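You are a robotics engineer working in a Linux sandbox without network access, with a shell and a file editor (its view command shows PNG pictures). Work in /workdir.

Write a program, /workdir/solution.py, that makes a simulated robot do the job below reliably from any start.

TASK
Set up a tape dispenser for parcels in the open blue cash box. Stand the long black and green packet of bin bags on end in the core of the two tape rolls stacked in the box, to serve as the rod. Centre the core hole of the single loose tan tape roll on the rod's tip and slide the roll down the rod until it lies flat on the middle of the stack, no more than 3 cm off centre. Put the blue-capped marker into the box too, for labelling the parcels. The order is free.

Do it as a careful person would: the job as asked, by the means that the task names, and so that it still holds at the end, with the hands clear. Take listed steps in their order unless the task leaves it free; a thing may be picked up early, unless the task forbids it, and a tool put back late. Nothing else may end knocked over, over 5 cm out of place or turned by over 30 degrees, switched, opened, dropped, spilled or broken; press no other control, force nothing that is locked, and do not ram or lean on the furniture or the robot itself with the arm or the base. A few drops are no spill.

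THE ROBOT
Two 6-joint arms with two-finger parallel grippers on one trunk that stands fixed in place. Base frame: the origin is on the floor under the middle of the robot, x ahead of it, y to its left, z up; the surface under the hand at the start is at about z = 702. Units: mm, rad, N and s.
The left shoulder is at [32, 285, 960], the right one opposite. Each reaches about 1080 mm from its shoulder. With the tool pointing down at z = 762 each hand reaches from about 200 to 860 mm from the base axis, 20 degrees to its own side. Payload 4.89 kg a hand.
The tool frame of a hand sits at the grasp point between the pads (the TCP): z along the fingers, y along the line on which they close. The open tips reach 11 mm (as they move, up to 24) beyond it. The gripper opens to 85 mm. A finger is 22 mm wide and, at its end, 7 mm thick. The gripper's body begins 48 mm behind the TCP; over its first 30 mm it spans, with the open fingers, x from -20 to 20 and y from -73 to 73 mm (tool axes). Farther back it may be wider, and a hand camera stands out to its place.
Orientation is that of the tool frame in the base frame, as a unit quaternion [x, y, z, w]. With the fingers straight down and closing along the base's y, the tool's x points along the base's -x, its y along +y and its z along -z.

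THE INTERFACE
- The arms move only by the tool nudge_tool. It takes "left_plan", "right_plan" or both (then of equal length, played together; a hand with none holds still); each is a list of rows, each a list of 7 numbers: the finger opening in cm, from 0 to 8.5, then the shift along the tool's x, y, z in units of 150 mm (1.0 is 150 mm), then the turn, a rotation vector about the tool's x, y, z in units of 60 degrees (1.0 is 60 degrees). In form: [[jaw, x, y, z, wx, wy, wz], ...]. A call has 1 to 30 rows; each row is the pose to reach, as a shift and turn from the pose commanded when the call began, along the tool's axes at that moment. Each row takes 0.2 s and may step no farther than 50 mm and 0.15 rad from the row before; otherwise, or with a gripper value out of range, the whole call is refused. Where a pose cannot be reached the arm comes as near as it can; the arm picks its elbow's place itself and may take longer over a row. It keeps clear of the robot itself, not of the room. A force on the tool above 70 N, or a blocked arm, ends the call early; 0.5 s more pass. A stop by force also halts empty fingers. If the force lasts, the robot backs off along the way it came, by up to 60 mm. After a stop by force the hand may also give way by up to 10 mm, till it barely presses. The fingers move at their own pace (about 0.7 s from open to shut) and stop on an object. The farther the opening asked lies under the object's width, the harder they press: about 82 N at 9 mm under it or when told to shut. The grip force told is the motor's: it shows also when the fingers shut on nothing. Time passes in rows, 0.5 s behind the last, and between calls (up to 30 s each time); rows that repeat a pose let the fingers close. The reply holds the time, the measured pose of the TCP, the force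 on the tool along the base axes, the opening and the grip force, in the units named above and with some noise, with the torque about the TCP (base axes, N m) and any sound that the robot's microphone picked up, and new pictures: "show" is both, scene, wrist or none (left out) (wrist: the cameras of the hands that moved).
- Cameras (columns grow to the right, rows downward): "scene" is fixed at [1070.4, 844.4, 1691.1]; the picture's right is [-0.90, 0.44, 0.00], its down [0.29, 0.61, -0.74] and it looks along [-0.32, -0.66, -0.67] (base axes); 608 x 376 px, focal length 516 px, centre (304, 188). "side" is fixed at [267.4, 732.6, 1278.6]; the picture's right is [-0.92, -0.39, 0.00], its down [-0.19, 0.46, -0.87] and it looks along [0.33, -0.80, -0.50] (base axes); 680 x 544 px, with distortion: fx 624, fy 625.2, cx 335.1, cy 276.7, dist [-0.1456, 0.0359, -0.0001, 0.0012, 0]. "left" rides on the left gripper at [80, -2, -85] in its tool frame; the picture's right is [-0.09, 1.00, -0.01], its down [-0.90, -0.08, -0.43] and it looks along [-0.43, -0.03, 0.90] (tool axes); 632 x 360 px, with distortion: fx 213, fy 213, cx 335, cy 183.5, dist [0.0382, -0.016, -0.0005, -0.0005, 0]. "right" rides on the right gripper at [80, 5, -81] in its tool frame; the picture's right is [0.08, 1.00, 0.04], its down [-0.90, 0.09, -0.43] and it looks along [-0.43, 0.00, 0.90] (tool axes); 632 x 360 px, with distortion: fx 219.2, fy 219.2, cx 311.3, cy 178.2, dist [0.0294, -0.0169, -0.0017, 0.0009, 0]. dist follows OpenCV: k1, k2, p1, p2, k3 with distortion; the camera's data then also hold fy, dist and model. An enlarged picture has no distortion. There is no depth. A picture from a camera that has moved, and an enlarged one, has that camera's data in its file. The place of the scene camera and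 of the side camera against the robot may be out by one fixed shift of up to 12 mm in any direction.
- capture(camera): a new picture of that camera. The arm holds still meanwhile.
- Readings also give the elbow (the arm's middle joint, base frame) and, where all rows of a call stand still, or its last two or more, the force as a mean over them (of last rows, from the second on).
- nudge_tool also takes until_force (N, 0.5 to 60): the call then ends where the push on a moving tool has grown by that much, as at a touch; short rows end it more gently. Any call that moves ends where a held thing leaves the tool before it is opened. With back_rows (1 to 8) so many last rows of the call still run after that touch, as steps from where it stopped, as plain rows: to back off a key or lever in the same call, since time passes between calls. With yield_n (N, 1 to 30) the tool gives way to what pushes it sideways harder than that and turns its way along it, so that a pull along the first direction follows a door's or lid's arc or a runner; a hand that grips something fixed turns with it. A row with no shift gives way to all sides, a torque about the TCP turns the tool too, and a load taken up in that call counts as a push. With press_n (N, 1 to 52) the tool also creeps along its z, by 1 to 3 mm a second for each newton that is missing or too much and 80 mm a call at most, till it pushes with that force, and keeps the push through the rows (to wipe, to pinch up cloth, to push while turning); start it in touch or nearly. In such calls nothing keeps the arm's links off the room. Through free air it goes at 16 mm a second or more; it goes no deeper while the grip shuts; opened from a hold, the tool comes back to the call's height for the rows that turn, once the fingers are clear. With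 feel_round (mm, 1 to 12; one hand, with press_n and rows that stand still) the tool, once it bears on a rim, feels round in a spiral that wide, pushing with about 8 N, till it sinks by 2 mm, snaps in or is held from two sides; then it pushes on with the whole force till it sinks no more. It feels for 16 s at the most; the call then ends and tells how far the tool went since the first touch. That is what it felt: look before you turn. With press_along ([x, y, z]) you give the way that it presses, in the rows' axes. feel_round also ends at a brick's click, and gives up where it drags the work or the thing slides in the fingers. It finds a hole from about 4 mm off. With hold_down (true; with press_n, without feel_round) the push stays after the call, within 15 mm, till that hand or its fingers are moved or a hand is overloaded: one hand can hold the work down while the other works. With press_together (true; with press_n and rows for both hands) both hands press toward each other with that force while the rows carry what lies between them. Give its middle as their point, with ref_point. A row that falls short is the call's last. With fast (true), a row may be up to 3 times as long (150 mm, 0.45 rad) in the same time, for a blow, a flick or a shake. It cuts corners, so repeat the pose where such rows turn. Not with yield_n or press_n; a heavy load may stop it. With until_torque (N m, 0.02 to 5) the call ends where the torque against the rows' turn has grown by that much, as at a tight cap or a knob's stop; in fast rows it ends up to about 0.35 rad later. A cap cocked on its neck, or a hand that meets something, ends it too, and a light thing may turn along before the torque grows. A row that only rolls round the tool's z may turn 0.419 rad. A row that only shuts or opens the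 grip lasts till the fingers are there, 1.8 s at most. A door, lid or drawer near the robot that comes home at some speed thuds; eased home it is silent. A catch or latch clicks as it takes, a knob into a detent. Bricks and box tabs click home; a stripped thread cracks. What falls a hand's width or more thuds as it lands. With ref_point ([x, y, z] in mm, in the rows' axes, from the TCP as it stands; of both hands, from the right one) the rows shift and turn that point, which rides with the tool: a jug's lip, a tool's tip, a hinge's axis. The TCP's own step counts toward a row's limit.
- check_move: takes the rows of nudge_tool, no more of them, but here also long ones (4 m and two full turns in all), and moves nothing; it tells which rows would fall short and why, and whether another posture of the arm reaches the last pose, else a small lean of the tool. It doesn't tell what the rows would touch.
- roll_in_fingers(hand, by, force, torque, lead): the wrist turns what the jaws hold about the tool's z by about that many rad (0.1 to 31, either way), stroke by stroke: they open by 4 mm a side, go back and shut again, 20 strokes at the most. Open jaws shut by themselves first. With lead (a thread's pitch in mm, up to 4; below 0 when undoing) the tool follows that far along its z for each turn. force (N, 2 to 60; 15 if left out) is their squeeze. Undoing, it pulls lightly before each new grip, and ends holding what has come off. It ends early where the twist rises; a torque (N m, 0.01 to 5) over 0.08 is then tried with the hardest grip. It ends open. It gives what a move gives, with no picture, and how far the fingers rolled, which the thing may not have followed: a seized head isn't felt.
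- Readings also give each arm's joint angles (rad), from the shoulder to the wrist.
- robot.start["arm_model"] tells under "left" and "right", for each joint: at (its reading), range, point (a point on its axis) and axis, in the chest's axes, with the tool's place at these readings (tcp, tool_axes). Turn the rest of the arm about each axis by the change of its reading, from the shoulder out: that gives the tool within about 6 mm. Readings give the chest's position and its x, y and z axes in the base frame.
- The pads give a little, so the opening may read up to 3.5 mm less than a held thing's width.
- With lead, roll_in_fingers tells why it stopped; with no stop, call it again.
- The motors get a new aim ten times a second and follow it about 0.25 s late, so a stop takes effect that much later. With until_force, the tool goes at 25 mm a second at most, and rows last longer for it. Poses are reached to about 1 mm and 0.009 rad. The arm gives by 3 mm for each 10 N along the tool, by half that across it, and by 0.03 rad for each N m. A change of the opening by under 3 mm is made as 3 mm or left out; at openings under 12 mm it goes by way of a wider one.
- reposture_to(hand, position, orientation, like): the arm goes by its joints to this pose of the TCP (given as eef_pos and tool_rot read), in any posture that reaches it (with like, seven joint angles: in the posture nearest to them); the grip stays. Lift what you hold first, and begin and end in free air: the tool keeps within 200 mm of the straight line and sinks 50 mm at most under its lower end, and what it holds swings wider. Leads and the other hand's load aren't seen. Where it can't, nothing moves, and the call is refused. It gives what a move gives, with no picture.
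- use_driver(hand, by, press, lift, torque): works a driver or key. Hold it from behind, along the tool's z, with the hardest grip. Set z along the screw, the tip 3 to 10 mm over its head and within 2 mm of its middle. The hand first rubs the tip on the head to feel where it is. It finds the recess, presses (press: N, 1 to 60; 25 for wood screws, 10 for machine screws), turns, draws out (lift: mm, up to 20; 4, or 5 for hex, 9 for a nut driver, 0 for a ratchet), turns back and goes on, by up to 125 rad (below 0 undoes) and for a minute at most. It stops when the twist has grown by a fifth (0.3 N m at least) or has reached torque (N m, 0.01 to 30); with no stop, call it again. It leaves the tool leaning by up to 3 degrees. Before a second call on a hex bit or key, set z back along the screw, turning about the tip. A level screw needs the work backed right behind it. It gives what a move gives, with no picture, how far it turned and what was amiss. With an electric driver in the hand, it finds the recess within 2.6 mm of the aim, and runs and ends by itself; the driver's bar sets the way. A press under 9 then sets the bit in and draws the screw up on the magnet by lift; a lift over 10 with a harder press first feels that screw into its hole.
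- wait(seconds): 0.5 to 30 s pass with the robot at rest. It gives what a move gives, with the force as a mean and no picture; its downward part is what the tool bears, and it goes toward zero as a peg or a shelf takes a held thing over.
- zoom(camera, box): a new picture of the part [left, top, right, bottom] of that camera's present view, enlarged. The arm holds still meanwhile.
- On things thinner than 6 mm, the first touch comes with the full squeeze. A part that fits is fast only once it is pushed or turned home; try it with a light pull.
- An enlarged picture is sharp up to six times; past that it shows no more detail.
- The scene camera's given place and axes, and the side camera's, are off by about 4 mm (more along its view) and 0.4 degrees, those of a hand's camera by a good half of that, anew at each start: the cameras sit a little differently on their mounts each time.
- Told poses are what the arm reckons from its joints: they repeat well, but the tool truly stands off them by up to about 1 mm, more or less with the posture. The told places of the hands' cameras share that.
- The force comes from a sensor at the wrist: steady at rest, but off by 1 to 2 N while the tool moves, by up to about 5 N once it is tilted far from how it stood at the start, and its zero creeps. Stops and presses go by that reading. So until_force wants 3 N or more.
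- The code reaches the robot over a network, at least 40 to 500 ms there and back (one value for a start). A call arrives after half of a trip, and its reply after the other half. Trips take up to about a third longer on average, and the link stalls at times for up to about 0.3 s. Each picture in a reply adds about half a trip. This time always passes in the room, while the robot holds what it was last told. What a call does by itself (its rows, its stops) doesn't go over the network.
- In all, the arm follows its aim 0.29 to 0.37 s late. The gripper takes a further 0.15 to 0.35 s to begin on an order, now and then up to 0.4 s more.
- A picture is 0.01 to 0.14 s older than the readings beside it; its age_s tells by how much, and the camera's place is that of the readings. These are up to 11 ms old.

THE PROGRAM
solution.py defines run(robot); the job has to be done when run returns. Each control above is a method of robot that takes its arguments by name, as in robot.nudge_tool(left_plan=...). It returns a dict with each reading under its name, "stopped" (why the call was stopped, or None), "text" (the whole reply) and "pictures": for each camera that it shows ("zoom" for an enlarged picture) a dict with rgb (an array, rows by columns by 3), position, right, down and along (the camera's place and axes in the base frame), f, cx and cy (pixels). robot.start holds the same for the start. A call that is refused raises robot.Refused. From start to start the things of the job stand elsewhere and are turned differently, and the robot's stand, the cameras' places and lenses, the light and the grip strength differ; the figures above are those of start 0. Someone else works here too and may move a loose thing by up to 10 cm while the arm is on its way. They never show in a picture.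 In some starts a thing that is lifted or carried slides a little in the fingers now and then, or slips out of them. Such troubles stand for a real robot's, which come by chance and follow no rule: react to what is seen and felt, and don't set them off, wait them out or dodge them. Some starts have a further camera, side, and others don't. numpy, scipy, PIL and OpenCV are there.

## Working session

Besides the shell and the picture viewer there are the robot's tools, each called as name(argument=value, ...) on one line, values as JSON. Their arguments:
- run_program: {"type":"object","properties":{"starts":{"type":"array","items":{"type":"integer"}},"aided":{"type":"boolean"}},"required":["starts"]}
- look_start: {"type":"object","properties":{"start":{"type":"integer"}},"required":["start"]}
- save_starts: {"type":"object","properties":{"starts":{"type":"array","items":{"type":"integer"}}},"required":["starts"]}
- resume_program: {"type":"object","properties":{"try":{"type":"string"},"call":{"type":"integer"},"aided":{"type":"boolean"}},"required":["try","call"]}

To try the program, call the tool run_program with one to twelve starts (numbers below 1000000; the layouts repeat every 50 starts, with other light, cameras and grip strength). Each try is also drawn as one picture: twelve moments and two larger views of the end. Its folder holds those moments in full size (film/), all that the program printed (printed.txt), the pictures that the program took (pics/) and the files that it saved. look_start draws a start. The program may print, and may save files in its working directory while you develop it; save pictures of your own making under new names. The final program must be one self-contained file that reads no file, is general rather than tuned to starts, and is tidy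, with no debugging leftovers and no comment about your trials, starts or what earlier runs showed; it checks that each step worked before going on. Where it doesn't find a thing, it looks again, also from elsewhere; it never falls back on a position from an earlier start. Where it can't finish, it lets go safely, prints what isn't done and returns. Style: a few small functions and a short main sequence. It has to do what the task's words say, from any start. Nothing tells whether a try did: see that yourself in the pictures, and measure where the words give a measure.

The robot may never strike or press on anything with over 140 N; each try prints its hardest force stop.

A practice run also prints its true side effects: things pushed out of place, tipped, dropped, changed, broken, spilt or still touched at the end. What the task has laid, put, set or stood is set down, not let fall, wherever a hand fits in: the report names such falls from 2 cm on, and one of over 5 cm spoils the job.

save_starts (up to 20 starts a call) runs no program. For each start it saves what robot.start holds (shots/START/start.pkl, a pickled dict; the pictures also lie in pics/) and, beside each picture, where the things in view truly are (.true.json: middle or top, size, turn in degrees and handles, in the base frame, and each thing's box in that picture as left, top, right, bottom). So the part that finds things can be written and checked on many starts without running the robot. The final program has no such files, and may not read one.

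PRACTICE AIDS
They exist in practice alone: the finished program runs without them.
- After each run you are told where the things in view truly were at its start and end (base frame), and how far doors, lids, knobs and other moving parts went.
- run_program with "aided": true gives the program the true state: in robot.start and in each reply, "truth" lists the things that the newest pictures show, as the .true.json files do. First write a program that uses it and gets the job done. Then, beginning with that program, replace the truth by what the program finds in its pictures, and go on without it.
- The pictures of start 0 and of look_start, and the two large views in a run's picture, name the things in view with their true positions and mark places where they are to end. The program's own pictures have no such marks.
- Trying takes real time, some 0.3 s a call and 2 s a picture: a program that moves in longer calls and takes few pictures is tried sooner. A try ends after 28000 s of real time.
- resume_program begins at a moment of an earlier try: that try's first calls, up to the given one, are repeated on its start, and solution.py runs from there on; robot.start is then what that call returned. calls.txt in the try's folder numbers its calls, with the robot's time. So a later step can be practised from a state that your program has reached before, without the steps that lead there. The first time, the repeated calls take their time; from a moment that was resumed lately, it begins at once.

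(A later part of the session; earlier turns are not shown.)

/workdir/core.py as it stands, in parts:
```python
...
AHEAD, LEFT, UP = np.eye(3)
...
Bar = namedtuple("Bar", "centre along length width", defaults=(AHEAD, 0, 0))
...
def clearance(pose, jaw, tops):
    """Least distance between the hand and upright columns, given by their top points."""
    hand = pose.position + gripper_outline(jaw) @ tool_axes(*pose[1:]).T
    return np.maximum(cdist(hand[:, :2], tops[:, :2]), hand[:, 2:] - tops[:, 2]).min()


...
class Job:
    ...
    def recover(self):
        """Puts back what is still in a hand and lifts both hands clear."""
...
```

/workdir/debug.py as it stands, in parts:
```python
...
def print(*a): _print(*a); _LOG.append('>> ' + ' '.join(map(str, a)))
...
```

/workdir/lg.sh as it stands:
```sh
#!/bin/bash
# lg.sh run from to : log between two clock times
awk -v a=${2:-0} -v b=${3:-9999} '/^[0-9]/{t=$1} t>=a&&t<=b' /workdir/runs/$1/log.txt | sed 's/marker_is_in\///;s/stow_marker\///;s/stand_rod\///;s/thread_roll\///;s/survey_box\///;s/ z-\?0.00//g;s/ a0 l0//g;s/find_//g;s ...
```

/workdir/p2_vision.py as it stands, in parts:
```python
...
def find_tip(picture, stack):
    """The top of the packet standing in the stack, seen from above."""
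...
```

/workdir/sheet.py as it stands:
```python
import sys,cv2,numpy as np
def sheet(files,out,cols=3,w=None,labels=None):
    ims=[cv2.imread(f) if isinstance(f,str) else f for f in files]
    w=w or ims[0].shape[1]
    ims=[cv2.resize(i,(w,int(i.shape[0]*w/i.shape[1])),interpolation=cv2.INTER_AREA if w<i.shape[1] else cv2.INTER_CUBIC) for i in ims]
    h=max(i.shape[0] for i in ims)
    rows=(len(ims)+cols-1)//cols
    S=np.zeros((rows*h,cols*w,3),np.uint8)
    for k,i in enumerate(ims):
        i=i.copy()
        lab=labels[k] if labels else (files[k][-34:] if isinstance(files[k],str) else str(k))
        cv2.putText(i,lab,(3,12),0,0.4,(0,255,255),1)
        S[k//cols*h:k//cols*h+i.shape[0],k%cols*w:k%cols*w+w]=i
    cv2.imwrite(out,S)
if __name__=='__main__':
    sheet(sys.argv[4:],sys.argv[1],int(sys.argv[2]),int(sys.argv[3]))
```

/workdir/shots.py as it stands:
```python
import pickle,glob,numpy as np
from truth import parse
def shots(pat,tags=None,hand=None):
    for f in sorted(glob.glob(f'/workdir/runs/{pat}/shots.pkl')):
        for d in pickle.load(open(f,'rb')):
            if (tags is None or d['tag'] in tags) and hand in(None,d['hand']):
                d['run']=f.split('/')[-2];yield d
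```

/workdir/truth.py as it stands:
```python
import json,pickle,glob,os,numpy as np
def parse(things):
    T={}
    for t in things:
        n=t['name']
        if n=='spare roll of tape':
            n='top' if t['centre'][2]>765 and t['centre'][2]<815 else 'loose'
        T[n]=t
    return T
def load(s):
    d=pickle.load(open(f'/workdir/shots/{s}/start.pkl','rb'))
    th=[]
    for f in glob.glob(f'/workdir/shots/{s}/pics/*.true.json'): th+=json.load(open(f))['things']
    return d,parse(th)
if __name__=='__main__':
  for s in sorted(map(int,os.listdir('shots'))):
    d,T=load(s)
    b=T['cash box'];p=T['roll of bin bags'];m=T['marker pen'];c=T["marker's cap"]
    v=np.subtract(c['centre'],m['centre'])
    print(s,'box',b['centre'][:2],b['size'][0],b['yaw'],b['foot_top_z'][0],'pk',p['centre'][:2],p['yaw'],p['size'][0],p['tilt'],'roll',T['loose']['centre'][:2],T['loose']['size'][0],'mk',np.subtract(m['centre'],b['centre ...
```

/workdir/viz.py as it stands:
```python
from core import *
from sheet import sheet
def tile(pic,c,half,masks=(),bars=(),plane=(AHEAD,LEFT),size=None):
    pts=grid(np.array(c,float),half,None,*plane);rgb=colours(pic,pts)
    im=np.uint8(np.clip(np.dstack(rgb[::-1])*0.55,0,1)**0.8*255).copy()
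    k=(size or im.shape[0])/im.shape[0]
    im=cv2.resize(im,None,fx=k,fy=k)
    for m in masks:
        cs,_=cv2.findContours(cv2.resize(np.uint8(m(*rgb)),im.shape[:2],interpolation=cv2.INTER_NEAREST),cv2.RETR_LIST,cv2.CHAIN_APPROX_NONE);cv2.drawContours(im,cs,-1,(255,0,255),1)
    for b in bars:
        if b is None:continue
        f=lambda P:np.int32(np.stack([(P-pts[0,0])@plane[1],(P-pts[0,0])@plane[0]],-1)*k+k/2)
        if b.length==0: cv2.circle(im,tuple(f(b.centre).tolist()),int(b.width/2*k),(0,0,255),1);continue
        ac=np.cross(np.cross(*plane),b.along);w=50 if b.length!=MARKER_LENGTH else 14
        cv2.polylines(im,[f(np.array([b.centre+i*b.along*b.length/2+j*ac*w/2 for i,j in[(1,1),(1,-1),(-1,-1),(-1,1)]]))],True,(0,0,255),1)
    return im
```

run_program(starts=[9,10,12,13,15,16,17,18,19,20], aided=true)

```text
start 9: the program ran to its end; ended at 391 s after 227 calls; force stops 0; side effects: none; picture: runs/014_start9/film.png
truly, at the start (base frame, mm): roll of bin bags middle [765.0, -65.0, 724.0], turned -173.0 degrees; cash box middle [666.0, 200.0, 725.0], turned -86.0 degrees; spare roll of tape middle [766.0, -228.0, 728.0], turned -157.0 degrees; spare roll of tape middle [674.0, 201.0, 789.0], turned 94.0 degrees; marker pen middle [653.0, 375.0, 705.0], turned 26.0 degrees; cash box's lid middle [787.0, 209.0, 824.0], turned to 105.0 degrees (shut 0.0, open 105.0); marker's cap middle [630.0, 423.0, 705.0], turned 26.0 degrees; stapler arm middle [647.0, 543.0, 743.0], turned to -0.0 degrees (shut 0.0, open 9.0); cash box's key middle [591.0, 188.0, 729.0], turned to -0.0 degrees (shut 0.0, open 90.0); roll of packing tape middle [674.0, 201.0, 731.0], turned 94.0 degrees; stapler middle [649.0, 543.0, 716.0],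 turned 169.0 degrees
truly, at the end (base frame, mm): roll of bin bags middle [664.0, 195.0, 790.0], turned -161.0 degrees; cash box middle [666.0, 200.0, 725.0], turned -86.0 degrees; spare roll of tape middle [671.0, 195.0, 847.0], turned -155.0 degrees; spare roll of tape middle [673.0, 197.0, 789.0], turned 94.0 degrees; marker pen middle [662.0, 264.0, 708.0], turned 93.0 degrees; stapler arm middle [647.0, 543.0, 743.0], turned to -0.0 degrees (shut 0.0, open 9.0); cash box's lid middle [787.0, 209.0, 824.0], turned to 105.0 degrees (shut 0.0, open 105.0); stapler middle [649.0, 543.0, 716.0], turned 169.0 degrees; marker's cap middle [609.0, 260.0, 708.0], turned 93.0 degrees; roll of packing tape middle [674.0, 201.0, 731.0], turned 94.0 degrees; cash box's key middle [591.0, 188.0, 729.0], turned to -0.0 degrees (shut 0.0, open 90.0)
truly, parts that move: cash box's lid turns from 0 (shut) to 105 (open) degrees: 105 at the start, 105 to 105 on the way, 105 at the end; stapler arm turns from 0 (shut) to 9 (open) degrees: -0 at the start, -0 to -0 on the way, -0 at the end; cash box's key turns from 0 (shut) to 90 (open) degrees: -0 at the start, -0 to -0 on the way, -0 at the end
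Setback: something is in the way
Setback: something is in the way

start 10: the program ran to its end; ended at 215 s after 118 calls; force stops 0; side effects: none; picture: runs/014_start10/film.png
truly, at the start (base frame, mm): roll of bin bags middle [605.0, -369.0, 717.0], turned 92.0 degrees; cash box middle [712.0, 64.0, 718.0], turned -96.0 degrees; spare roll of tape middle [707.0, -538.0, 720.0], turned -106.0 degrees; spare roll of tape middle [720.0, 63.0, 781.0], turned 84.0 degrees; marker pen middle [728.0, 237.0, 698.0], turned -51.0 degrees; cash box's key middle [634.0, 65.0, 722.0], turned to -0.0 degrees (shut 0.0, open 90.0); cash box's lid middle [834.0, 51.0, 818.0], turned to 105.0 degrees (shut 0.0, open 105.0); roll of packing tape middle [720.0, 63.0, 723.0], turned 84.0 degrees; marker's cap middle [693.0, 279.0, 698.0], turned -51.0 degrees; stapler arm middle [749.0, 364.0, 732.0], turned to -0.0 degrees (shut 0.0, open 9.0); stapler middle [750.0, 363.0, 707.0], turned 147.0 degrees
truly, at the end (base frame, mm): roll of bin bags middle [718.0, 62.0, 784.0], turned -3.0 degrees; cash box middle [712.0, 64.0, 718.0], turned -96.0 degrees; spare roll of tape middle [724.0, 63.0, 839.0], turned -103.0 degrees; spare roll of tape middle [725.0, 62.0, 781.0], turned 84.0 degrees; marker pen middle [719.0, 127.0, 701.0], turned -95.0 degrees; stapler arm middle [749.0, 364.0, 732.0], turned to -0.0 degrees (shut 0.0, open 9.0); stapler middle [750.0, 363.0, 707.0], turned 147.0 degrees; cash box's lid middle [834.0, 51.0, 818.0], turned to 105.0 degrees (shut 0.0, open 105.0); marker's cap middle [665.0, 132.0, 701.0], turned -95.0 degrees; roll of packing tape middle [721.0, 63.0, 723.0], turned 84.0 degrees; cash box's key middle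 [634.0, 65.0, 722.0], turned to -0.0 degrees (shut 0.0, open 90.0); striped scarf middle [1078.0, -347.0, 837.0], its own corners [[918.0, -335.0, 811.0], [1012.0, -202.0, 801.0], [1012.0, -200.0, 817.0], [914.0, -334.0, 832.0]], 26% lying open; folded pyjama trousers middle [1060.0, -365.0, 796.0]; clear plastic bag middle [1084.0, -373.0, 783.0]; folded joggers middle [1068.0, -363.0, 767.0]
truly, parts that move: cash box's key turns from 0 (shut) to 90 (open) degrees: -0 at the start, -0 to -0 on the way, -0 at the end; cash box's lid turns from 0 (shut) to 105 (open) degrees: 105 at the start, 105 to 105 on the way, 105 at the end; stapler arm turns from 0 (shut) to 9 (open) degrees: -0 at the start, -0 to -0 on the way, -0 at the end

start 12: the program ran to its end; ended at 241 s after 138 calls; force stops 0; side effects: none; picture: runs/014_start12/film.png
truly, at the start (base frame, mm): roll of bin bags middle [703.0, -266.0, 732.0], turned -78.0 degrees; cash box middle [636.0, 154.0, 733.0], turned -89.0 degrees; spare roll of tape middle [568.0, -532.0, 735.0], turned -30.0 degrees; spare roll of tape middle [646.0, 154.0, 796.0], turned 91.0 degrees; marker pen middle [630.0, 326.0, 712.0], turned -46.0 degrees; cash box's key middle [556.0, 146.0, 738.0], turned to -0.0 degrees (shut 0.0, open 90.0); cash box's lid middle [765.0, 156.0, 838.0], turned to 105.0 degrees (shut 0.0, open 105.0); roll of packing tape middle [645.0, 154.0, 738.0], turned 91.0 degrees; marker's cap middle [589.0, 366.0, 713.0], turned -46.0 degrees; stapler arm middle [636.0, 452.0, 745.0], turned to -0.0 degrees (shut 0.0, open 9.0); stapler middle [637.0, 452.0, 721.0], turned -174.0 degrees; striped scarf middle [1048.0, -212.0, 851.0], its own corners [[888.0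, -218.0, 825.0], [966.0, -75.0, 815.0], [965.0, -73.0, 831.0], [884.0, -218.0, 847.0]], 26% lying open; folded pyjama trousers middle [1032.0, -231.0, 811.0]; folded vest middle [1060.0, -230.0, 836.0]; clear plastic bag middle [1058.0, -236.0, 797.0]
truly, at the end (base frame, mm): roll of bin bags middle [658.0, 151.0, 803.0], turned -1.0 degrees; cash box middle [636.0, 154.0, 733.0], turned -89.0 degrees; spare roll of tape middle [657.0, 149.0, 854.0], turned -31.0 degrees; spare roll of tape middle [650.0, 153.0, 796.0], turned 92.0 degrees; marker pen middle [642.0, 213.0, 715.0], turned -90.0 degrees; stapler arm middle [636.0, 452.0, 745.0], turned to -0.0 degrees (shut 0.0, open 9.0); cash box's lid middle [765.0, 156.0, 838.0], turned to 105.0 degrees (shut 0.0, open 105.0); stapler middle [637.0, 452.0, 721.0], turned -174.0 degrees; marker's cap middle [586.0, 214.0, 716.0], turned -90.0 degrees; roll of packing tape middle [646.0, 154.0, 738.0], turned 91.0 degrees; cash box's key middle [557.0, 146.0, 738.0], turned to -0.0 degrees (shut 0.0, open 90.0)
truly, parts that move: cash box's key turns from 0 (shut) to 90 (open) degrees: -0 at the start, -0 to -0 on the way, -0 at the end; cash box's lid turns from 0 (shut) to 105 (open) degrees: 105 at the start, 105 to 105 on the way, 105 at the end; stapler arm turns from 0 (shut) to 9 (open) degrees: -0 at the start, -0 to -0 on the way, -0 at the end
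Setback: the packet has been moved

start 13: the program ran to its end; ended at 277 s after 148 calls; force stops 0; side effects: none; picture: runs/014_start13/film.png
truly, at the start (base frame, mm): roll of bin bags middle [801.0, -177.0, 722.0], turned -4.0 degrees; cash box middle [714.0, 132.0, 724.0], turned -88.0 degrees; spare roll of tape middle [759.0, -498.0, 726.0], turned 80.0 degrees; spare roll of tape middle [722.0, 133.0, 787.0], turned 92.0 degrees; marker pen middle [707.0, 310.0, 703.0], turned 24.0 degrees; cash box's lid middle [836.0, 137.0, 823.0], turned to 105.0 degrees (shut 0.0, open 105.0); stapler arm middle [699.0, 453.0, 740.0], turned to -0.0 degrees (shut 0.0, open 9.0); marker's cap middle [684.0, 359.0, 704.0], turned 24.0 degrees; roll of packing tape middle [722.0, 133.0, 729.0], turned 92.0 degrees; cash box's key middle [637.0, 123.0, 728.0], turned to -0.0 degrees (shut 0.0, open 90.0); stapler middle [700.0, 452.0, 714.0], turned 143.0 degrees
truly, at the end (base frame, mm): roll of bin bags middle [734.0, 133.0, 790.0], turned 21.0 degrees; cash box middle [714.0, 132.0, 724.0], turned -88.0 degrees; spare roll of tape middle [727.0, 130.0, 845.0], turned 79.0 degrees; spare roll of tape middle [723.0, 133.0, 787.0], turned 92.0 degrees; marker pen middle [712.0, 195.0, 706.0], turned 91.0 degrees; stapler arm middle [699.0, 453.0, 740.0], turned to -0.0 degrees (shut 0.0, open 9.0); cash box's lid middle [836.0, 137.0, 823.0], turned to 105.0 degrees (shut 0.0, open 105.0); stapler middle [700.0, 452.0, 714.0], turned 143.0 degrees; marker's cap middle [658.0, 193.0, 707.0], turned 91.0 degrees; roll of packing tape middle [722.0, 133.0, 729.0], turned 92.0 degrees; cash box's key middle [637.0, 123.0, 728.0],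 turned to -0.0 degrees (shut 0.0, open 90.0)
truly, parts that move: cash box's lid turns from 0 (shut) to 105 (open) degrees: 105 at the start, 105 to 105 on the way, 105 at the end; stapler arm turns from 0 (shut) to 9 (open) degrees: -0 at the start, -0 to -0 on the way, -0 at the end; cash box's key turns from 0 (shut) to 90 (open) degrees: -0 at the start, -0 to -0 on the way, -0 at the end
Setback: it slipped out of the fingers

start 15: the program ran to its end; ended at 214 s after 118 calls; force stops 0; side effects: none; picture: runs/014_start15/film.png
truly, at the start (base frame, mm): roll of bin bags middle [661.0, -426.0, 731.0], turned -116.0 degrees; cash box middle [670.0, 58.0, 732.0], turned -95.0 degrees; spare roll of tape middle [674.0, -632.0, 733.0], turned -162.0 degrees; spare roll of tape middle [679.0, 57.0, 794.0], turned 85.0 degrees; marker pen middle [685.0, 232.0, 711.0], turned 39.0 degrees; cash box's lid middle [799.0, 47.0, 837.0], turned to 105.0 degrees (shut 0.0, open 105.0); cash box's key middle [589.0, 58.0, 737.0], turned to -0.0 degrees (shut 0.0, open 90.0); roll of packing tape middle [679.0, 57.0, 736.0], turned 85.0 degrees; marker's cap middle [648.0, 275.0, 711.0], turned 39.0 degrees; stapler arm middle [669.0, 390.0, 749.0], turned to -0.0 degrees (shut 0.0, open 9.0); stapler middle [671.0, 390.0, 722.0], turned -164.0 degrees
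truly, at the end (base frame, mm): roll of bin bags middle [691.0, 56.0, 802.0], turned 178.0 degrees; cash box middle [670.0, 58.0, 732.0], turned -95.0 degrees; spare roll of tape middle [686.0, 58.0, 852.0], turned -160.0 degrees; spare roll of tape middle [683.0, 57.0, 794.0], turned 85.0 degrees; marker pen middle [685.0, 123.0, 714.0], turned 84.0 degrees; stapler arm middle [669.0, 390.0, 749.0], turned to -0.0 degrees (shut 0.0, open 9.0); cash box's lid middle [799.0, 47.0, 837.0], turned to 105.0 degrees (shut 0.0, open 105.0); stapler middle [671.0, 390.0, 722.0], turned -164.0 degrees; marker's cap middle [628.0, 129.0, 714.0], turned 84.0 degrees; roll of packing tape middle [680.0, 57.0, 736.0], turned 85.0 degrees; cash box's key middle [589.0, 58.0, 737.0], turned to -0.0 degrees (shut 0.0, open 90.0); striped scarf middle [1044.0, -347.0, 850.0], its own corners [[884.0, -338.0, 824.0], [975.0, -202.0, 814.0], [975.0, -201.0, 830.0], [879.0, -337.0, 845.0]], 26% lying open; folded pyjama trousers middle [1025.0, -365.0, 809.0]; clear plastic bag middle [1051.0, -372.0, 795.0]; folded vest middle [1053.0, -366.0, 835.0]
truly, parts that move: cash box's lid turns from 0 (shut) to 105 (open) degrees: 105 at the start, 105 to 105 on the way, 105 at the end; cash box's key turns from 0 (shut) to 90 (open) degrees: -0 at the start, -0 to -0 on the way, -0 at the end; stapler arm turns from 0 (shut) to 9 (open) degrees: -0 at the start, -0 to -0 on the way, -0 at the end

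start 16: the program ran to its end; ended at 245 s after 136 calls; force stops 0; side effects: none; picture: runs/014_start16/film.png
truly, at the start (base frame, mm): roll of bin bags middle [686.0, -174.0, 720.0], turned -47.0 degrees; cash box middle [644.0, 81.0, 722.0], turned -93.0 degrees; spare roll of tape middle [592.0, -344.0, 723.0], turned 152.0 degrees; spare roll of tape middle [653.0, 81.0, 784.0], turned 87.0 degrees; marker pen middle [649.0, 255.0, 701.0], turned -50.0 degrees; stapler arm middle [688.0, 397.0, 734.0], turned to -0.0 degrees (shut 0.0, open 9.0); cash box's lid middle [770.0, 75.0, 824.0], turned to 105.0 degrees (shut 0.0, open 105.0); stapler middle [689.0, 397.0, 710.0], turned -166.0 degrees; marker's cap middle [612.0, 296.0, 702.0], turned -50.0 degrees; roll of packing tape middle [653.0, 81.0, 726.0], turned 87.0 degrees; cash box's key middle [565.0, 79.0, 726.0], turned to -0.0 degrees (shut 0.0, open 90.0)
truly, at the end (base frame, mm): roll of bin bags middle [665.0, 77.0, 790.0], turned 1.0 degrees; cash box middle [644.0, 81.0, 722.0], turned -93.0 degrees; spare roll of tape middle [659.0, 78.0, 842.0], turned 154.0 degrees; spare roll of tape middle [658.0, 80.0, 784.0], turned 88.0 degrees; marker pen middle [649.0, 143.0, 704.0], turned -92.0 degrees; stapler arm middle [688.0, 397.0, 734.0], turned to -0.0 degrees (shut 0.0, open 9.0); cash box's lid middle [770.0, 75.0, 824.0], turned to 105.0 degrees (shut 0.0, open 105.0); stapler middle [689.0, 397.0, 710.0], turned -166.0 degrees; marker's cap middle [594.0, 146.0, 704.0], turned -92.0 degrees; roll of packing tape middle [654.0, 80.0, 726.0], turned 87.0 degrees; cash box's key middle [565.0, 79.0, 726.0], turned to -0.0 degrees (shut 0.0, open 90.0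); striped scarf middle [1031.0, -311.0, 840.0], its own corners [[871.0, -307.0, 814.0], [958.0, -168.0, 804.0], [957.0, -167.0, 820.0], [866.0, -306.0, 835.0]], 26% lying open
truly, parts that move: stapler arm turns from 0 (shut) to 9 (open) degrees: -0 at the start, -0 to -0 on the way, -0 at the end; cash box's lid turns from 0 (shut) to 105 (open) degrees: 105 at the start, 105 to 105 on the way, 105 at the end; cash box's key turns from 0 (shut) to 90 (open) degrees: -0 at the start, -0 to -0 on the way, -0 at the end
Setback: it slipped out of the fingers

start 17: the program ran to its end; ended at 468 s after 237 calls; force stops 1, the hardest at 70 N; side effects: none; picture: runs/014_start17/film.png
truly, at the start (base frame, mm): roll of bin bags middle [485.0, -301.0, 734.0], turned -100.0 degrees; cash box middle [680.0, 63.0, 735.0], turned -97.0 degrees; spare roll of tape middle [736.0, -360.0, 737.0], turned 169.0 degrees; spare roll of tape middle [689.0, 62.0, 798.0], turned 83.0 degrees; marker pen middle [697.0, 235.0, 715.0], turned -54.0 degrees; marker's cap middle [663.0, 279.0, 715.0], turned -54.0 degrees; cash box's key middle [602.0, 65.0, 740.0], turned to -0.0 degrees (shut 0.0, open 90.0); stapler arm middle [684.0, 411.0, 747.0], turned to -0.0 degrees (shut 0.0, open 9.0); roll of packing tape middle [689.0, 62.0, 740.0], turned 83.0 degrees; cash box's lid middle [806.0, 48.0, 838.0], turned to 105.0 degrees (shut 0.0, open 105.0); stapler middle [685.0, 411.0, 723.0], turned -177.0 degrees
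truly, at the end (base frame, mm): roll of bin bags middle [700.0, 61.0, 803.0], turned -2.0 degrees; cash box middle [681.0, 63.0, 735.0], turned -97.0 degrees; spare roll of tape middle [693.0, 60.0, 856.0], turned 178.0 degrees; spare roll of tape middle [692.0, 61.0, 798.0], turned 83.0 degrees; marker pen middle [692.0, 126.0, 717.0], turned -96.0 degrees; stapler arm middle [684.0, 411.0, 747.0], turned to -0.0 degrees (shut 0.0, open 9.0); cash box's lid middle [806.0, 48.0, 838.0], turned to 105.0 degrees (shut 0.0, open 105.0); stapler middle [685.0, 411.0, 723.0], turned -177.0 degrees; marker's cap middle [637.0, 133.0, 718.0], turned -96.0 degrees; roll of packing tape middle [690.0, 62.0, 740.0], turned 83.0 degrees; cash box's key middle [602.0, 65.0, 740.0], turned to -0.0 degrees (shut 0.0, open 90.0); striped scarf middle [1041.0, -354.0, 853.0], its own corners [[881.0, -339.0, 827.0], [977.0, -207.0, 818.0], [977.0, -206.0, 834.0], [877.0, -338.0, 849.0]], 26% lying open; folded pyjama trousers middle [1022.0, -371.0, 813.0]; clear plastic bag middle [1047.0, -379.0, 799.0]; folded joggers middle [1031.0, -369.0, 783.0]
truly, parts that move: cash box's key turns from 0 (shut) to 90 (open) degrees: -0 at the start, -0 to -0 on the way, -0 at the end; stapler arm turns from 0 (shut) to 9 (open) degrees: -0 at the start, -0 to -0 on the way, -0 at the end; cash box's lid turns from 0 (shut) to 105 (open) degrees: 105 at the start, 105 to 105 on the way, 105 at the end
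Setback: it slipped out of the fingers
Setback: the marker has been moved
Setback: it slipped out of the fingers
Setback: it slipped out of the fingers
Setback: the packet has been moved
Setback: stopped in row 9 (right hand): the force on the tool passed its limit at 70 N (the readings are from after the stop); the commanded pose is now the measured one
While backing off: it slipped out of the fingers

start 18: the program ran to its end; ended at 331 s after 181 calls; force stops 0; side effects: none; picture: runs/014_start18/film.png
truly, at the start (base frame, mm): roll of bin bags middle [675.0, -169.0, 720.0], turned -8.0 degrees; cash box middle [726.0, 33.0, 722.0], turned -96.0 degrees; spare roll of tape middle [715.0, -510.0, 724.0], turned -24.0 degrees; spare roll of tape middle [734.0, 32.0, 785.0], turned 84.0 degrees; marker pen middle [745.0, 209.0, 701.0], turned 16.0 degrees; cash box's key middle [649.0, 35.0, 726.0], turned to -0.0 degrees (shut 0.0, open 90.0); stapler arm middle [700.0, 337.0, 734.0], turned to -0.0 degrees (shut 0.0, open 9.0); cash box's lid middle [848.0, 19.0, 821.0], turned to 105.0 degrees (shut 0.0, open 105.0); roll of packing tape middle [734.0, 32.0, 727.0], turned 84.0 degrees; marker's cap middle [730.0, 261.0, 702.0], turned 16.0 degrees; stapler middle [701.0, 338.0, 710.0], turned -153.0 degrees
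truly, at the end (base frame, mm): roll of bin bags middle [732.0, 26.0, 784.0], turned -2.0 degrees; cash box middle [726.0, 33.0, 722.0], turned -96.0 degrees; spare roll of tape middle [743.0, 25.0, 843.0], turned -24.0 degrees; spare roll of tape middle [733.0, 25.0, 785.0], turned 85.0 degrees; marker pen middle [735.0, 92.0, 704.0], turned 88.0 degrees; stapler arm middle [700.0, 337.0, 734.0], turned to -0.0 degrees (shut 0.0, open 9.0); cash box's lid middle [848.0, 19.0, 821.0], turned to 105.0 degrees (shut 0.0, open 105.0); stapler middle [701.0, 338.0, 710.0], turned -153.0 degrees; marker's cap middle [681.0, 94.0, 704.0], turned 88.0 degrees; roll of packing tape middle [724.0, 28.0, 727.0], turned 84.0 degrees; cash box's key middle [649.0, 35.0, 726.0], turned to -0.0 degrees (shut 0.0, open 90.0); striped scarf middle [1088.0, -382.0, 840.0], its own corners [[928.0, -368.0, 814.0], [1023.0, -236.0, 805.0], [1023.0, -234.0, 821.0], [924.0, -367.0, 836.0]], 26% lying open; folded pyjama trousers middle [1069.0, -399.0, 800.0]; clear plastic bag middle [1094.0, -407.0, 786.0]; folded vest middle [1097.0, -402.0, 826.0]; folded joggers middle [1078.0, -397.0, 770.0]
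truly, parts that move: cash box's key turns from 0 (shut) to 90 (open) degrees: -0 at the start, -0 to -0 on the way, -0 at the end; stapler arm turns from 0 (shut) to 9 (open) degrees: -0 at the start, -0 to -0 on the way, -0 at the end; cash box's lid turns from 0 (shut) to 105 (open) degrees: 105 at the start, 105 to 105 on the way, 105 at the end
Setback: something is in the way
Setback: something is in the way

start 19: the program ran to its end; ended at 1320 s after 810 calls; force stops 0; side effects: bag roll was dropped, not set down; picture: runs/014_start19/film.png
truly, at the start (base frame, mm): roll of bin bags middle [741.0, -51.0, 717.0], turned 160.0 degrees; cash box middle [675.0, 209.0, 718.0], turned -83.0 degrees; spare roll of tape middle [702.0, -217.0, 721.0], turned -28.0 degrees; spare roll of tape middle [684.0, 210.0, 781.0], turned 97.0 degrees; marker pen middle [652.0, 381.0, 698.0], turned -40.0 degrees; cash box's lid middle [798.0, 224.0, 819.0], turned to 105.0 degrees (shut 0.0, open 105.0); roll of packing tape middle [683.0, 210.0, 723.0], turned 97.0 degrees; cash box's key middle [599.0, 193.0, 723.0], turned to -0.0 degrees (shut 0.0, open 90.0); marker's cap middle [609.0, 415.0, 699.0], turned -40.0 degrees; stapler arm middle [595.0, 508.0, 732.0], turned to -0.0 degrees (shut 0.0, open 9.0); stapler middle [595.0, 507.0, 707.0], turned 130.0 degrees
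truly, at the end (base frame, mm): roll of bin bags middle [654.0, -9.0, 715.0], turned 104.0 degrees; cash box middle [675.0, 210.0, 718.0], turned -84.0 degrees; spare roll of tape middle [579.0, -300.0, 721.0], turned -8.0 degrees; spare roll of tape middle [684.0, 211.0, 781.0], turned 97.0 degrees; marker pen middle [651.0, 379.0, 698.0], turned -127.0 degrees; stapler arm middle [595.0, 508.0, 732.0], turned to -0.0 degrees (shut 0.0, open 9.0); cash box's lid middle [798.0, 224.0, 819.0], turned to 105.0 degrees (shut 0.0, open 105.0); marker's cap middle [607.0, 413.0, 698.0], turned -127.0 degrees; stapler middle [595.0, 507.0, 707.0], turned 130.0 degrees; roll of packing tape middle [683.0, 211.0, 723.0], turned 97.0 degrees; cash box's key middle [599.0, 195.0, 723.0], turned to -0.0 degrees (shut 0.0, open 90.0)
truly, parts that move: cash box's lid turns from 0 (shut) to 105 (open) degrees: 105 at the start, 105 to 105 on the way, 105 at the end; cash box's key turns from 0 (shut) to 90 (open) degrees: -0 at the start, -0 to -0 on the way, -0 at the end; stapler arm turns from 0 (shut) to 9 (open) degrees: -0 at the start, -0 to -0 on the way, -0 at the end
Setback: the fingers missed it
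Setback: the fingers missed it
Setback: the fingers missed it
Setback: the fingers missed it
Setback: the fingers missed it
Setback: the fingers missed it
Setback: the fingers missed it
Setback: the fingers missed it
Setback: the fingers missed it
Setback: the fingers missed it
Setback: the fingers missed it
Setback: the fingers missed it
Setback: the fingers missed it
Setback: the fingers missed it
Setback: the fingers missed it
Setback: the fingers missed it
Not done: the marker is not in the box.
Setback: the packet is not to be seen over the stack
While backing off: the hand fell short
Setback: it slipped out of the fingers
Setback: it slipped out of the fingers
Setback: the packet is not to be seen over the stack
While backing off: it slipped out of the fingers
Setback: the packet is not to be seen over the stack
While backing off: the hand fell short
Setback: the packet is not to be seen over the stack
Setback: it slipped out of the fingers
Setback: it slipped out of the fingers
Setback: the packet is not to be seen over the stack
Setback: the packet is not to be seen over the stack
Setback: the packet is not to be seen over the stack
Setback: it slipped out of the fingers
Setback: it slipped out of the fingers
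Setback: it slipped out of the fingers
Setback: the packet is not to be seen over the stack
While backing off: it slipped out of the fingers
Setback: the packet is not to be seen over the stack
Not done: the packet does not stand in the stack, and the roll is not on it.

start 20: the program ran to its end; ended at 802 s after 398 calls; force stops 0; side effects: none; picture: runs/014_start20/film.png
truly, at the start (base frame, mm): roll of bin bags middle [559.0, -80.0, 732.0], turned 1.0 degrees; cash box middle [637.0, 93.0, 734.0], turned -97.0 degrees; spare roll of tape middle [700.0, -560.0, 735.0], turned 174.0 degrees; spare roll of tape middle [646.0, 92.0, 796.0], turned 83.0 degrees; marker pen middle [661.0, 273.0, 712.0], turned -53.0 degrees; cash box's lid middle [766.0, 78.0, 839.0], turned to 105.0 degrees (shut 0.0, open 105.0); cash box's key middle [556.0, 96.0, 738.0], turned to -0.0 degrees (shut 0.0, open 90.0); roll of packing tape middle [646.0, 92.0, 738.0], turned 83.0 degrees; marker's cap middle [626.0, 317.0, 713.0], turned -53.0 degrees; striped scarf middle [1002.0, -316.0, 851.0], its own corners [[843.0, -301.0, 825.0], [939.0, -169.0, 815.0], [939.0, -167.0, 831.0], [839.0, -300.0, 846.0]], 26% lying open; folded pyjama trousers middle [984.0, -333.0, 810.0]; folded vest middle [1012.0, -336.0, 836.0]; clear plastic bag middle [1009.0, -341.0, 797.0]; stapler arm middle [618.0, 450.0, 749.0], turned to -0.0 degrees (shut 0.0, open 9.0); folded joggers middle [993.0, -331.0, 781.0]
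truly, at the end (base frame, mm): roll of bin bags middle [664.0, -76.0, 730.0], turned 164.0 degrees; cash box middle [639.0, 92.0, 734.0], turned -98.0 degrees; spare roll of tape middle [700.0, -560.0, 735.0], turned 174.0 degrees; spare roll of tape middle [648.0, 90.0, 796.0], turned 82.0 degrees; marker pen middle [655.0, 150.0, 715.0], turned -98.0 degrees; stapler arm middle [618.0, 450.0, 749.0], turned to -0.0 degrees (shut 0.0, open 9.0); cash box's lid middle [767.0, 73.0, 839.0], turned to 105.0 degrees (shut 0.0, open 105.0); stapler middle [619.0, 450.0, 723.0], turned 174.0 degrees; marker's cap middle [599.0, 159.0, 715.0], turned -98.0 degrees; roll of packing tape middle [647.0, 90.0, 738.0], turned 82.0 degrees; cash box's key middle [558.0, 97.0, 738.0], turned to -0.0 degrees (shut 0.0, open 90.0); striped scarf middle [1002.0, -316.0, 851.0], its own corners [[843.0, -301.0, 825.0], [939.0, -169.0, 815.0], [939.0, -167.0, 831.0], [839.0, -300.0, 846.0]], 26% lying open; folded pyjama trousers middle [984.0, -333.0, 810.0]; clear plastic bag middle [1009.0, -341.0, 797.0]; folded vest middle [1012.0, -336.0, 836.0]; folded joggers middle [993.0, -331.0, 781.0]
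truly, parts that move: cash box's lid turns from 0 (shut) to 105 (open) degrees: 105 at the start, 105 to 105 on the way, 105 at the end; cash box's key turns from 0 (shut) to 90 (open) degrees: -0 at the start, -0 to -0 on the way, -0 at the end; stapler arm turns from 0 (shut) to 9 (open) degrees: -0 at the start, -0 to -0 on the way, -0 at the end
Setback: it slipped out of the fingers
Setback: it slipped out of the fingers
Setback: it slipped out of the fingers
Setback: it slipped out of the fingers
Setback: it slipped out of the fingers
Setback: the fingers missed it
Setback: the fingers missed it
Setback: the fingers missed it
Setback: the fingers missed it
Setback: the fingers missed it
Setback: the fingers missed it
Setback: the fingers missed it
Setback: the fingers missed it
Setback: the fingers missed it
Setback: the fingers missed it
Setback: the fingers missed it
Not done: the packet does not stand in the stack, and the roll is not on it.
```

```bash
cd /workdir
F='grep -v -e look_down -e watch -e o85'
echo 19; W=130 ./lg.sh 014_start19 0 45 | grep -B3 -m1 missed; W=170 ./lg.sh 014_start19 | grep -B2 -A4 -m1 'not to be seen'; echo 20;  W=130 ./lg.sh 014_start20 | grep -B3 -m1 missed; for s in 9 18; do echo $s; W=170 ./lg.sh 014_start$s | grep -B3 'in the way'|grep -v '>>'; done; echo 17; W=130 ./lg.sh 014_start17 | grep -B4 -A2 '>> Setback: stopped'
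```

```text
19
  shot 7  | marker [637.1,392.8,709.0] a-36 l138 w11.0
24.6 l pick/grip/set_jaw [611,410,730] y-38 p-15 o5.1 g0 F[0,0,0] 
26.1 l pick/grip/release/set_jaw [611,410,730] y-38 p-15 o33.3 g0 F[0,0,0] 
>> Setback: the fingers missed it
473.8 r fetch_packet [673,208,1002] y0 p-62 o48.3 g61 F[0,0,-2] 
  shot 108 [('roll of b',[697,208,947],-5,98)] | ring None | packet [695.9,208.5,936.7] a180 z0.99 l157 w25.6
>> Setback: the packet is not to be seen over the stack
478.4 r recover [782,-41,986] y-18 p19 o48.3 g60 F[0,0,-5] 
>> While backing off: the hand fell short
480.6 r rod_stands/stand_by [639,-112,988] y-0 p0 o48.3 g60 F[0,0,-4] 
486.2 l rod_stands/search/look_down [727,208,1000] y-0 p20 o85.3 g0 F[0,0,0] 
20
  shot 43  | packet [652.6,-86.1,732.0] a156 l187 w9.1
308.9 r fetch_packet/pick/grip/set_jaw [594,-52,740] y150 p28 r-14 o63.6 g28 F[3,3,6] 
311.3 r fetch_packet/pick/grip/release/set_jaw [594,-52,741] y151 p29 r-13 o70.9 g0 F[0,0,0] 
>> Setback: the fingers missed it
9
  shot 18 [('roll of b',[676,194,937],96,90)] | ring [672.8,200.6,818.1] w77.4 | packet [679.1,200.2,929.8] a180 z1.00 l135 w43.6
110.3 r stand_rod [664,201,975] y0 p-61 o48.8 g28 F[-2,1,2] 
111.9 r creep [664,201,965] y0 p-61 o48.8 g28 F[-2,2,3] TOUCH
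--
  shot 24 [('roll of b',[677,193,938],98,91)] | ring [672.3,201.4,818.1] w77.5 | packet [680.1,199.6,930.3] a180 z1.00 l137 w42.6
199.7 r stand_rod [664,200,976] y-0 p-60 o48.8 g28 F[-2,0,2] 
201.4 r creep [664,200,965] y-0 p-60 o48.8 g28 F[-2,1,3] TOUCH
18
175.4 r pick [675,-509,826] y-90 p-0 o85.1 g0 F[0,0,0] 
  shot 23  | ring [718.9,-512.6,753.6] w82.4
179.2 r pick/creep [676,-510,776] y-90 p-0 o40.0 g0 F[0,0,0] TOUCH
--
229.6 r thread_roll [699,30,957] y-90 p0 o14.7 g22 F[0,0,-3] 
232.9 r creep [699,27,902] y-90 p0 o14.7 g22 F[1,0,-1] 
234.4 r touch_down/creep [698,27,898] y-90 p0 o14.7 g22 F[0,0,-3] TOUCH
17
377.6 r pick/creep [692,-358,765] y-90 p0 o40.2 g1 F[0,0,0] 
  shot 52  | ring [740.1,-358.3,766.9] w80.9
380.4 r pick/grip/set_jaw [692,-358,765] y-90 p0 o14.0 g80 F[-1,0,3] 
384.5 r thread_roll [640,-165,790] y-90 p0 o14.4 g0 F[0,2,3] stopped in row 9 (right hand): the force on the tool passed its limit
>> Setback: stopped in row 9 (right hand): the force on the tool passed its limit at 70 N (the readings are from after the stop); 
>> While backing off: it slipped out of the fingers
392.6 r roll_is_on/stand_by [650,-261,994] y0 p0 o4.3 g0 F[0,1,0] 
```

```bash
cd /workdir && for s in 9 10 12 13 15 16 17 18; do echo -n "$s: "; grep 'find_tip \[' runs/014_start$s/log.txt | head -1 | sed 's/| find_box.*| find_tip/tip/;s/a0 z0.00 l0//;s/roll of //g;s/spare rol//;s/, /,/g' | cut -c10-190; done; grep -B8 -m1 'find_tip \[' runs/014_start10/log.txt >/dev/null; W=150 ./lg.sh 014_start10 | grep -A6 'z1.00\|z-1.00'; python3 - <<'EOF'
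from viz import *
from shots import shots
ims=[]
for r,i,half in(('014_start19',4,170),('014_start20',40,150),('014_start20',43,150),('014_start9',18,130)):
    d=list(shots(r))[i];name,a=d['calls'][-1];b=globals()[name](d['pic'],*a)
    ims.append(tile(d['pic'],a[0]+(UP*55 if 'mark' in name else 0),half,[is_red if 'mark' in name else is_green],[b],(-UP,-AHEAD) if len(a)>2 else (AHEAD,LEFT),320))
sheet(ims,'my/show.png',4)
EOF
```

```text
9:  [('b',[664,195,790],-161,95),('',[673,197,789],94,0)] | find_ring [673.4,196.8,818.1]  w78.5 tip [661.9,195.3,885.1]
10:  [('b',[733,62,785],177,87),('',[725,62,781],84,0),('p',[721,63,723],84,0)] | find_ring [722.3,63.1,810.7]  w78.7 tip [732.8,61.7,877.7]
12:  [('b',[658,151,803],-1,86),('',[650,153,796],92,0),('p',[646,154,738],91,0)] | find_ring [654.0,149.6,824.9]  w79.5 tip [666.2,149.9,891.9]
13:  [('b',[734,133,790],21,92),('',[723,133,787],92,0)] | find_ring [723.7,130.5,816.6]  w79.1 tip [734.2,130.0,883.6]
15:  [('b',[691,56,802],178,87),('',[683,57,794],85,0),('p',[680,57,736],85,0)] | find_ring [683.5,58.0,824.0]  w80.3 tip [694.0,56.1,891.0]
16:  [('b',[666,77,790],1,86),('',[658,80,784],88,0),('p',[654,80,726],87,0)] | find_ring [655.3,75.8,814.0]  w78.8 tip [666.9,76.6,881.0]
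17:  [('b',[701,61,803],-2,86),('',[692,61,798],83,0),('p',[690,62,740],83,0)] | find_ring [690.1,59.5,827.9]  w79.2 tip [702.8,60.2,894.9]
18:  [('b',[751,26,788],1,85),('',[743,28,785],85,0),('p',[738,30,727],85,0)] | find_ring [740.8,24.0,814.6]  w79.8 tip [741.2,29.4,881.6]
  shot 18 [('roll of b',[718,63,940],-70,90)] | ring [720.2,70.1,810.7] w75.9 | packet [716.7,64.1,930.7] a0 z1.00 l156 w26.9
110.9 r stand_rod [714,63,970] y0 p-62 o48.1 g65 F[-1,2,-1] 
116.3 r creep [713,64,861] y-0 p-62 o48.1 g66 F[0,1,-1] 
117.8 r touch_down/creep [729,63,861] y-0 p-58 o48.1 g66 F[-2,2,-1] 
122.3 r touch_down [730,64,837] y-0 p-58 o48.1 g65 F[-1,2,-1] TOUCH
123.9 r release/set_jaw [730,64,837] y-0 p-58 o52.1 g0 F[0,1,2] 
125.5 r release/set_jaw [730,64,837] y-0 p-58 o56.0 g0 F[0,1,2] 
```

View /workdir/my/show.png

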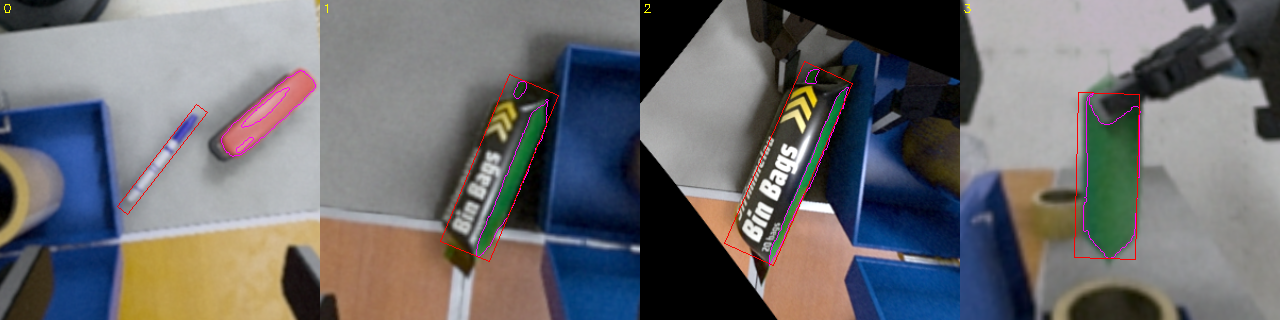

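```bash
cd /workdir
python3 - <<'EOF'
from viz import *
from shots import shots
import glob,re,collections
ims=[];lab=[];seen=set()
for d in shots('01[34]*'):
    for name,a in d.get('calls',[]):
        pk=[t for t in d['truth'] if t['name']=='roll of bin bags']
        if name=='find_tip' and pk and pk[0]['centre'][2]>770 and d['run'] not in seen:
            seen.add(d['run']);t=find_tip(d['pic'],*a)
            ims.append(tile(d['pic'],a[0]+UP*50,55,[is_green],[None if t is None else Bar(t,width=4)],size=160));lab.append(d['run'])
sheet(ims,'my/show.png',7,labels=lab)
C=collections.Counter()
for f in glob.glob('runs/01[34]*/log.txt'):
    L=open(f).read().split('\n');t0=0
    for i,l in enumerate(L):
        if '/grip/' in l:t0=float(l.split()[0])
        if 'slipped' in l:
            p=L[i-1].split();print(f[5:16],p[2].replace('stand_rod/','').replace('fetch_packet/',''),p[5],round(float(p[0])-t0),end='; ')
EOF
```

```text
013_start14 rise 830] 2; 013_start14 stand_by 983] 4; 013_start14 stand_by 957] 4; 014_start17 stow_marker/rise 824] 2; 014_start17 stand_by/rise 822] 2; 014_start17 stand_by/rise 829] 2; 014_start17 recover/rise 1009] 7; 013_start4/ stand_by 872] 3; 013_start4/ rise 825] 2; 013_start4/ thread_roll 776] 5; 013_start3/ rise 831] 2; 013_start3/ rise 831] 2; 013_start3/ stand_by 893] 5; 014_start13 stand_by 817] 7; 014_start19 stand_by/rise 822] 2; 014_start19 stand_by/rise 821] 2; 014_start19 recover 985] 18; 014_start19 fetch_packet 997] 18; 014_start19 stand_by/rise 931] 6; 014_start19 fetch_packet 994] 17; 014_start19 stand_by 822] 8; 014_start19 fetch_packet 998] 18; 014_start19 recover 846] 23; 014_start20 stand_by/rise 826] 2; 014_start20 stand_by/rise 826] 2; 014_start20 fetch_packet 995] 19; 014_start20 fetch_packet 999] 11; 014_start20 stand_by/rise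 826] 2; 014_start16 stow_marker/rise 810] 2; 013_start11 thread_roll 778] 4; 
```

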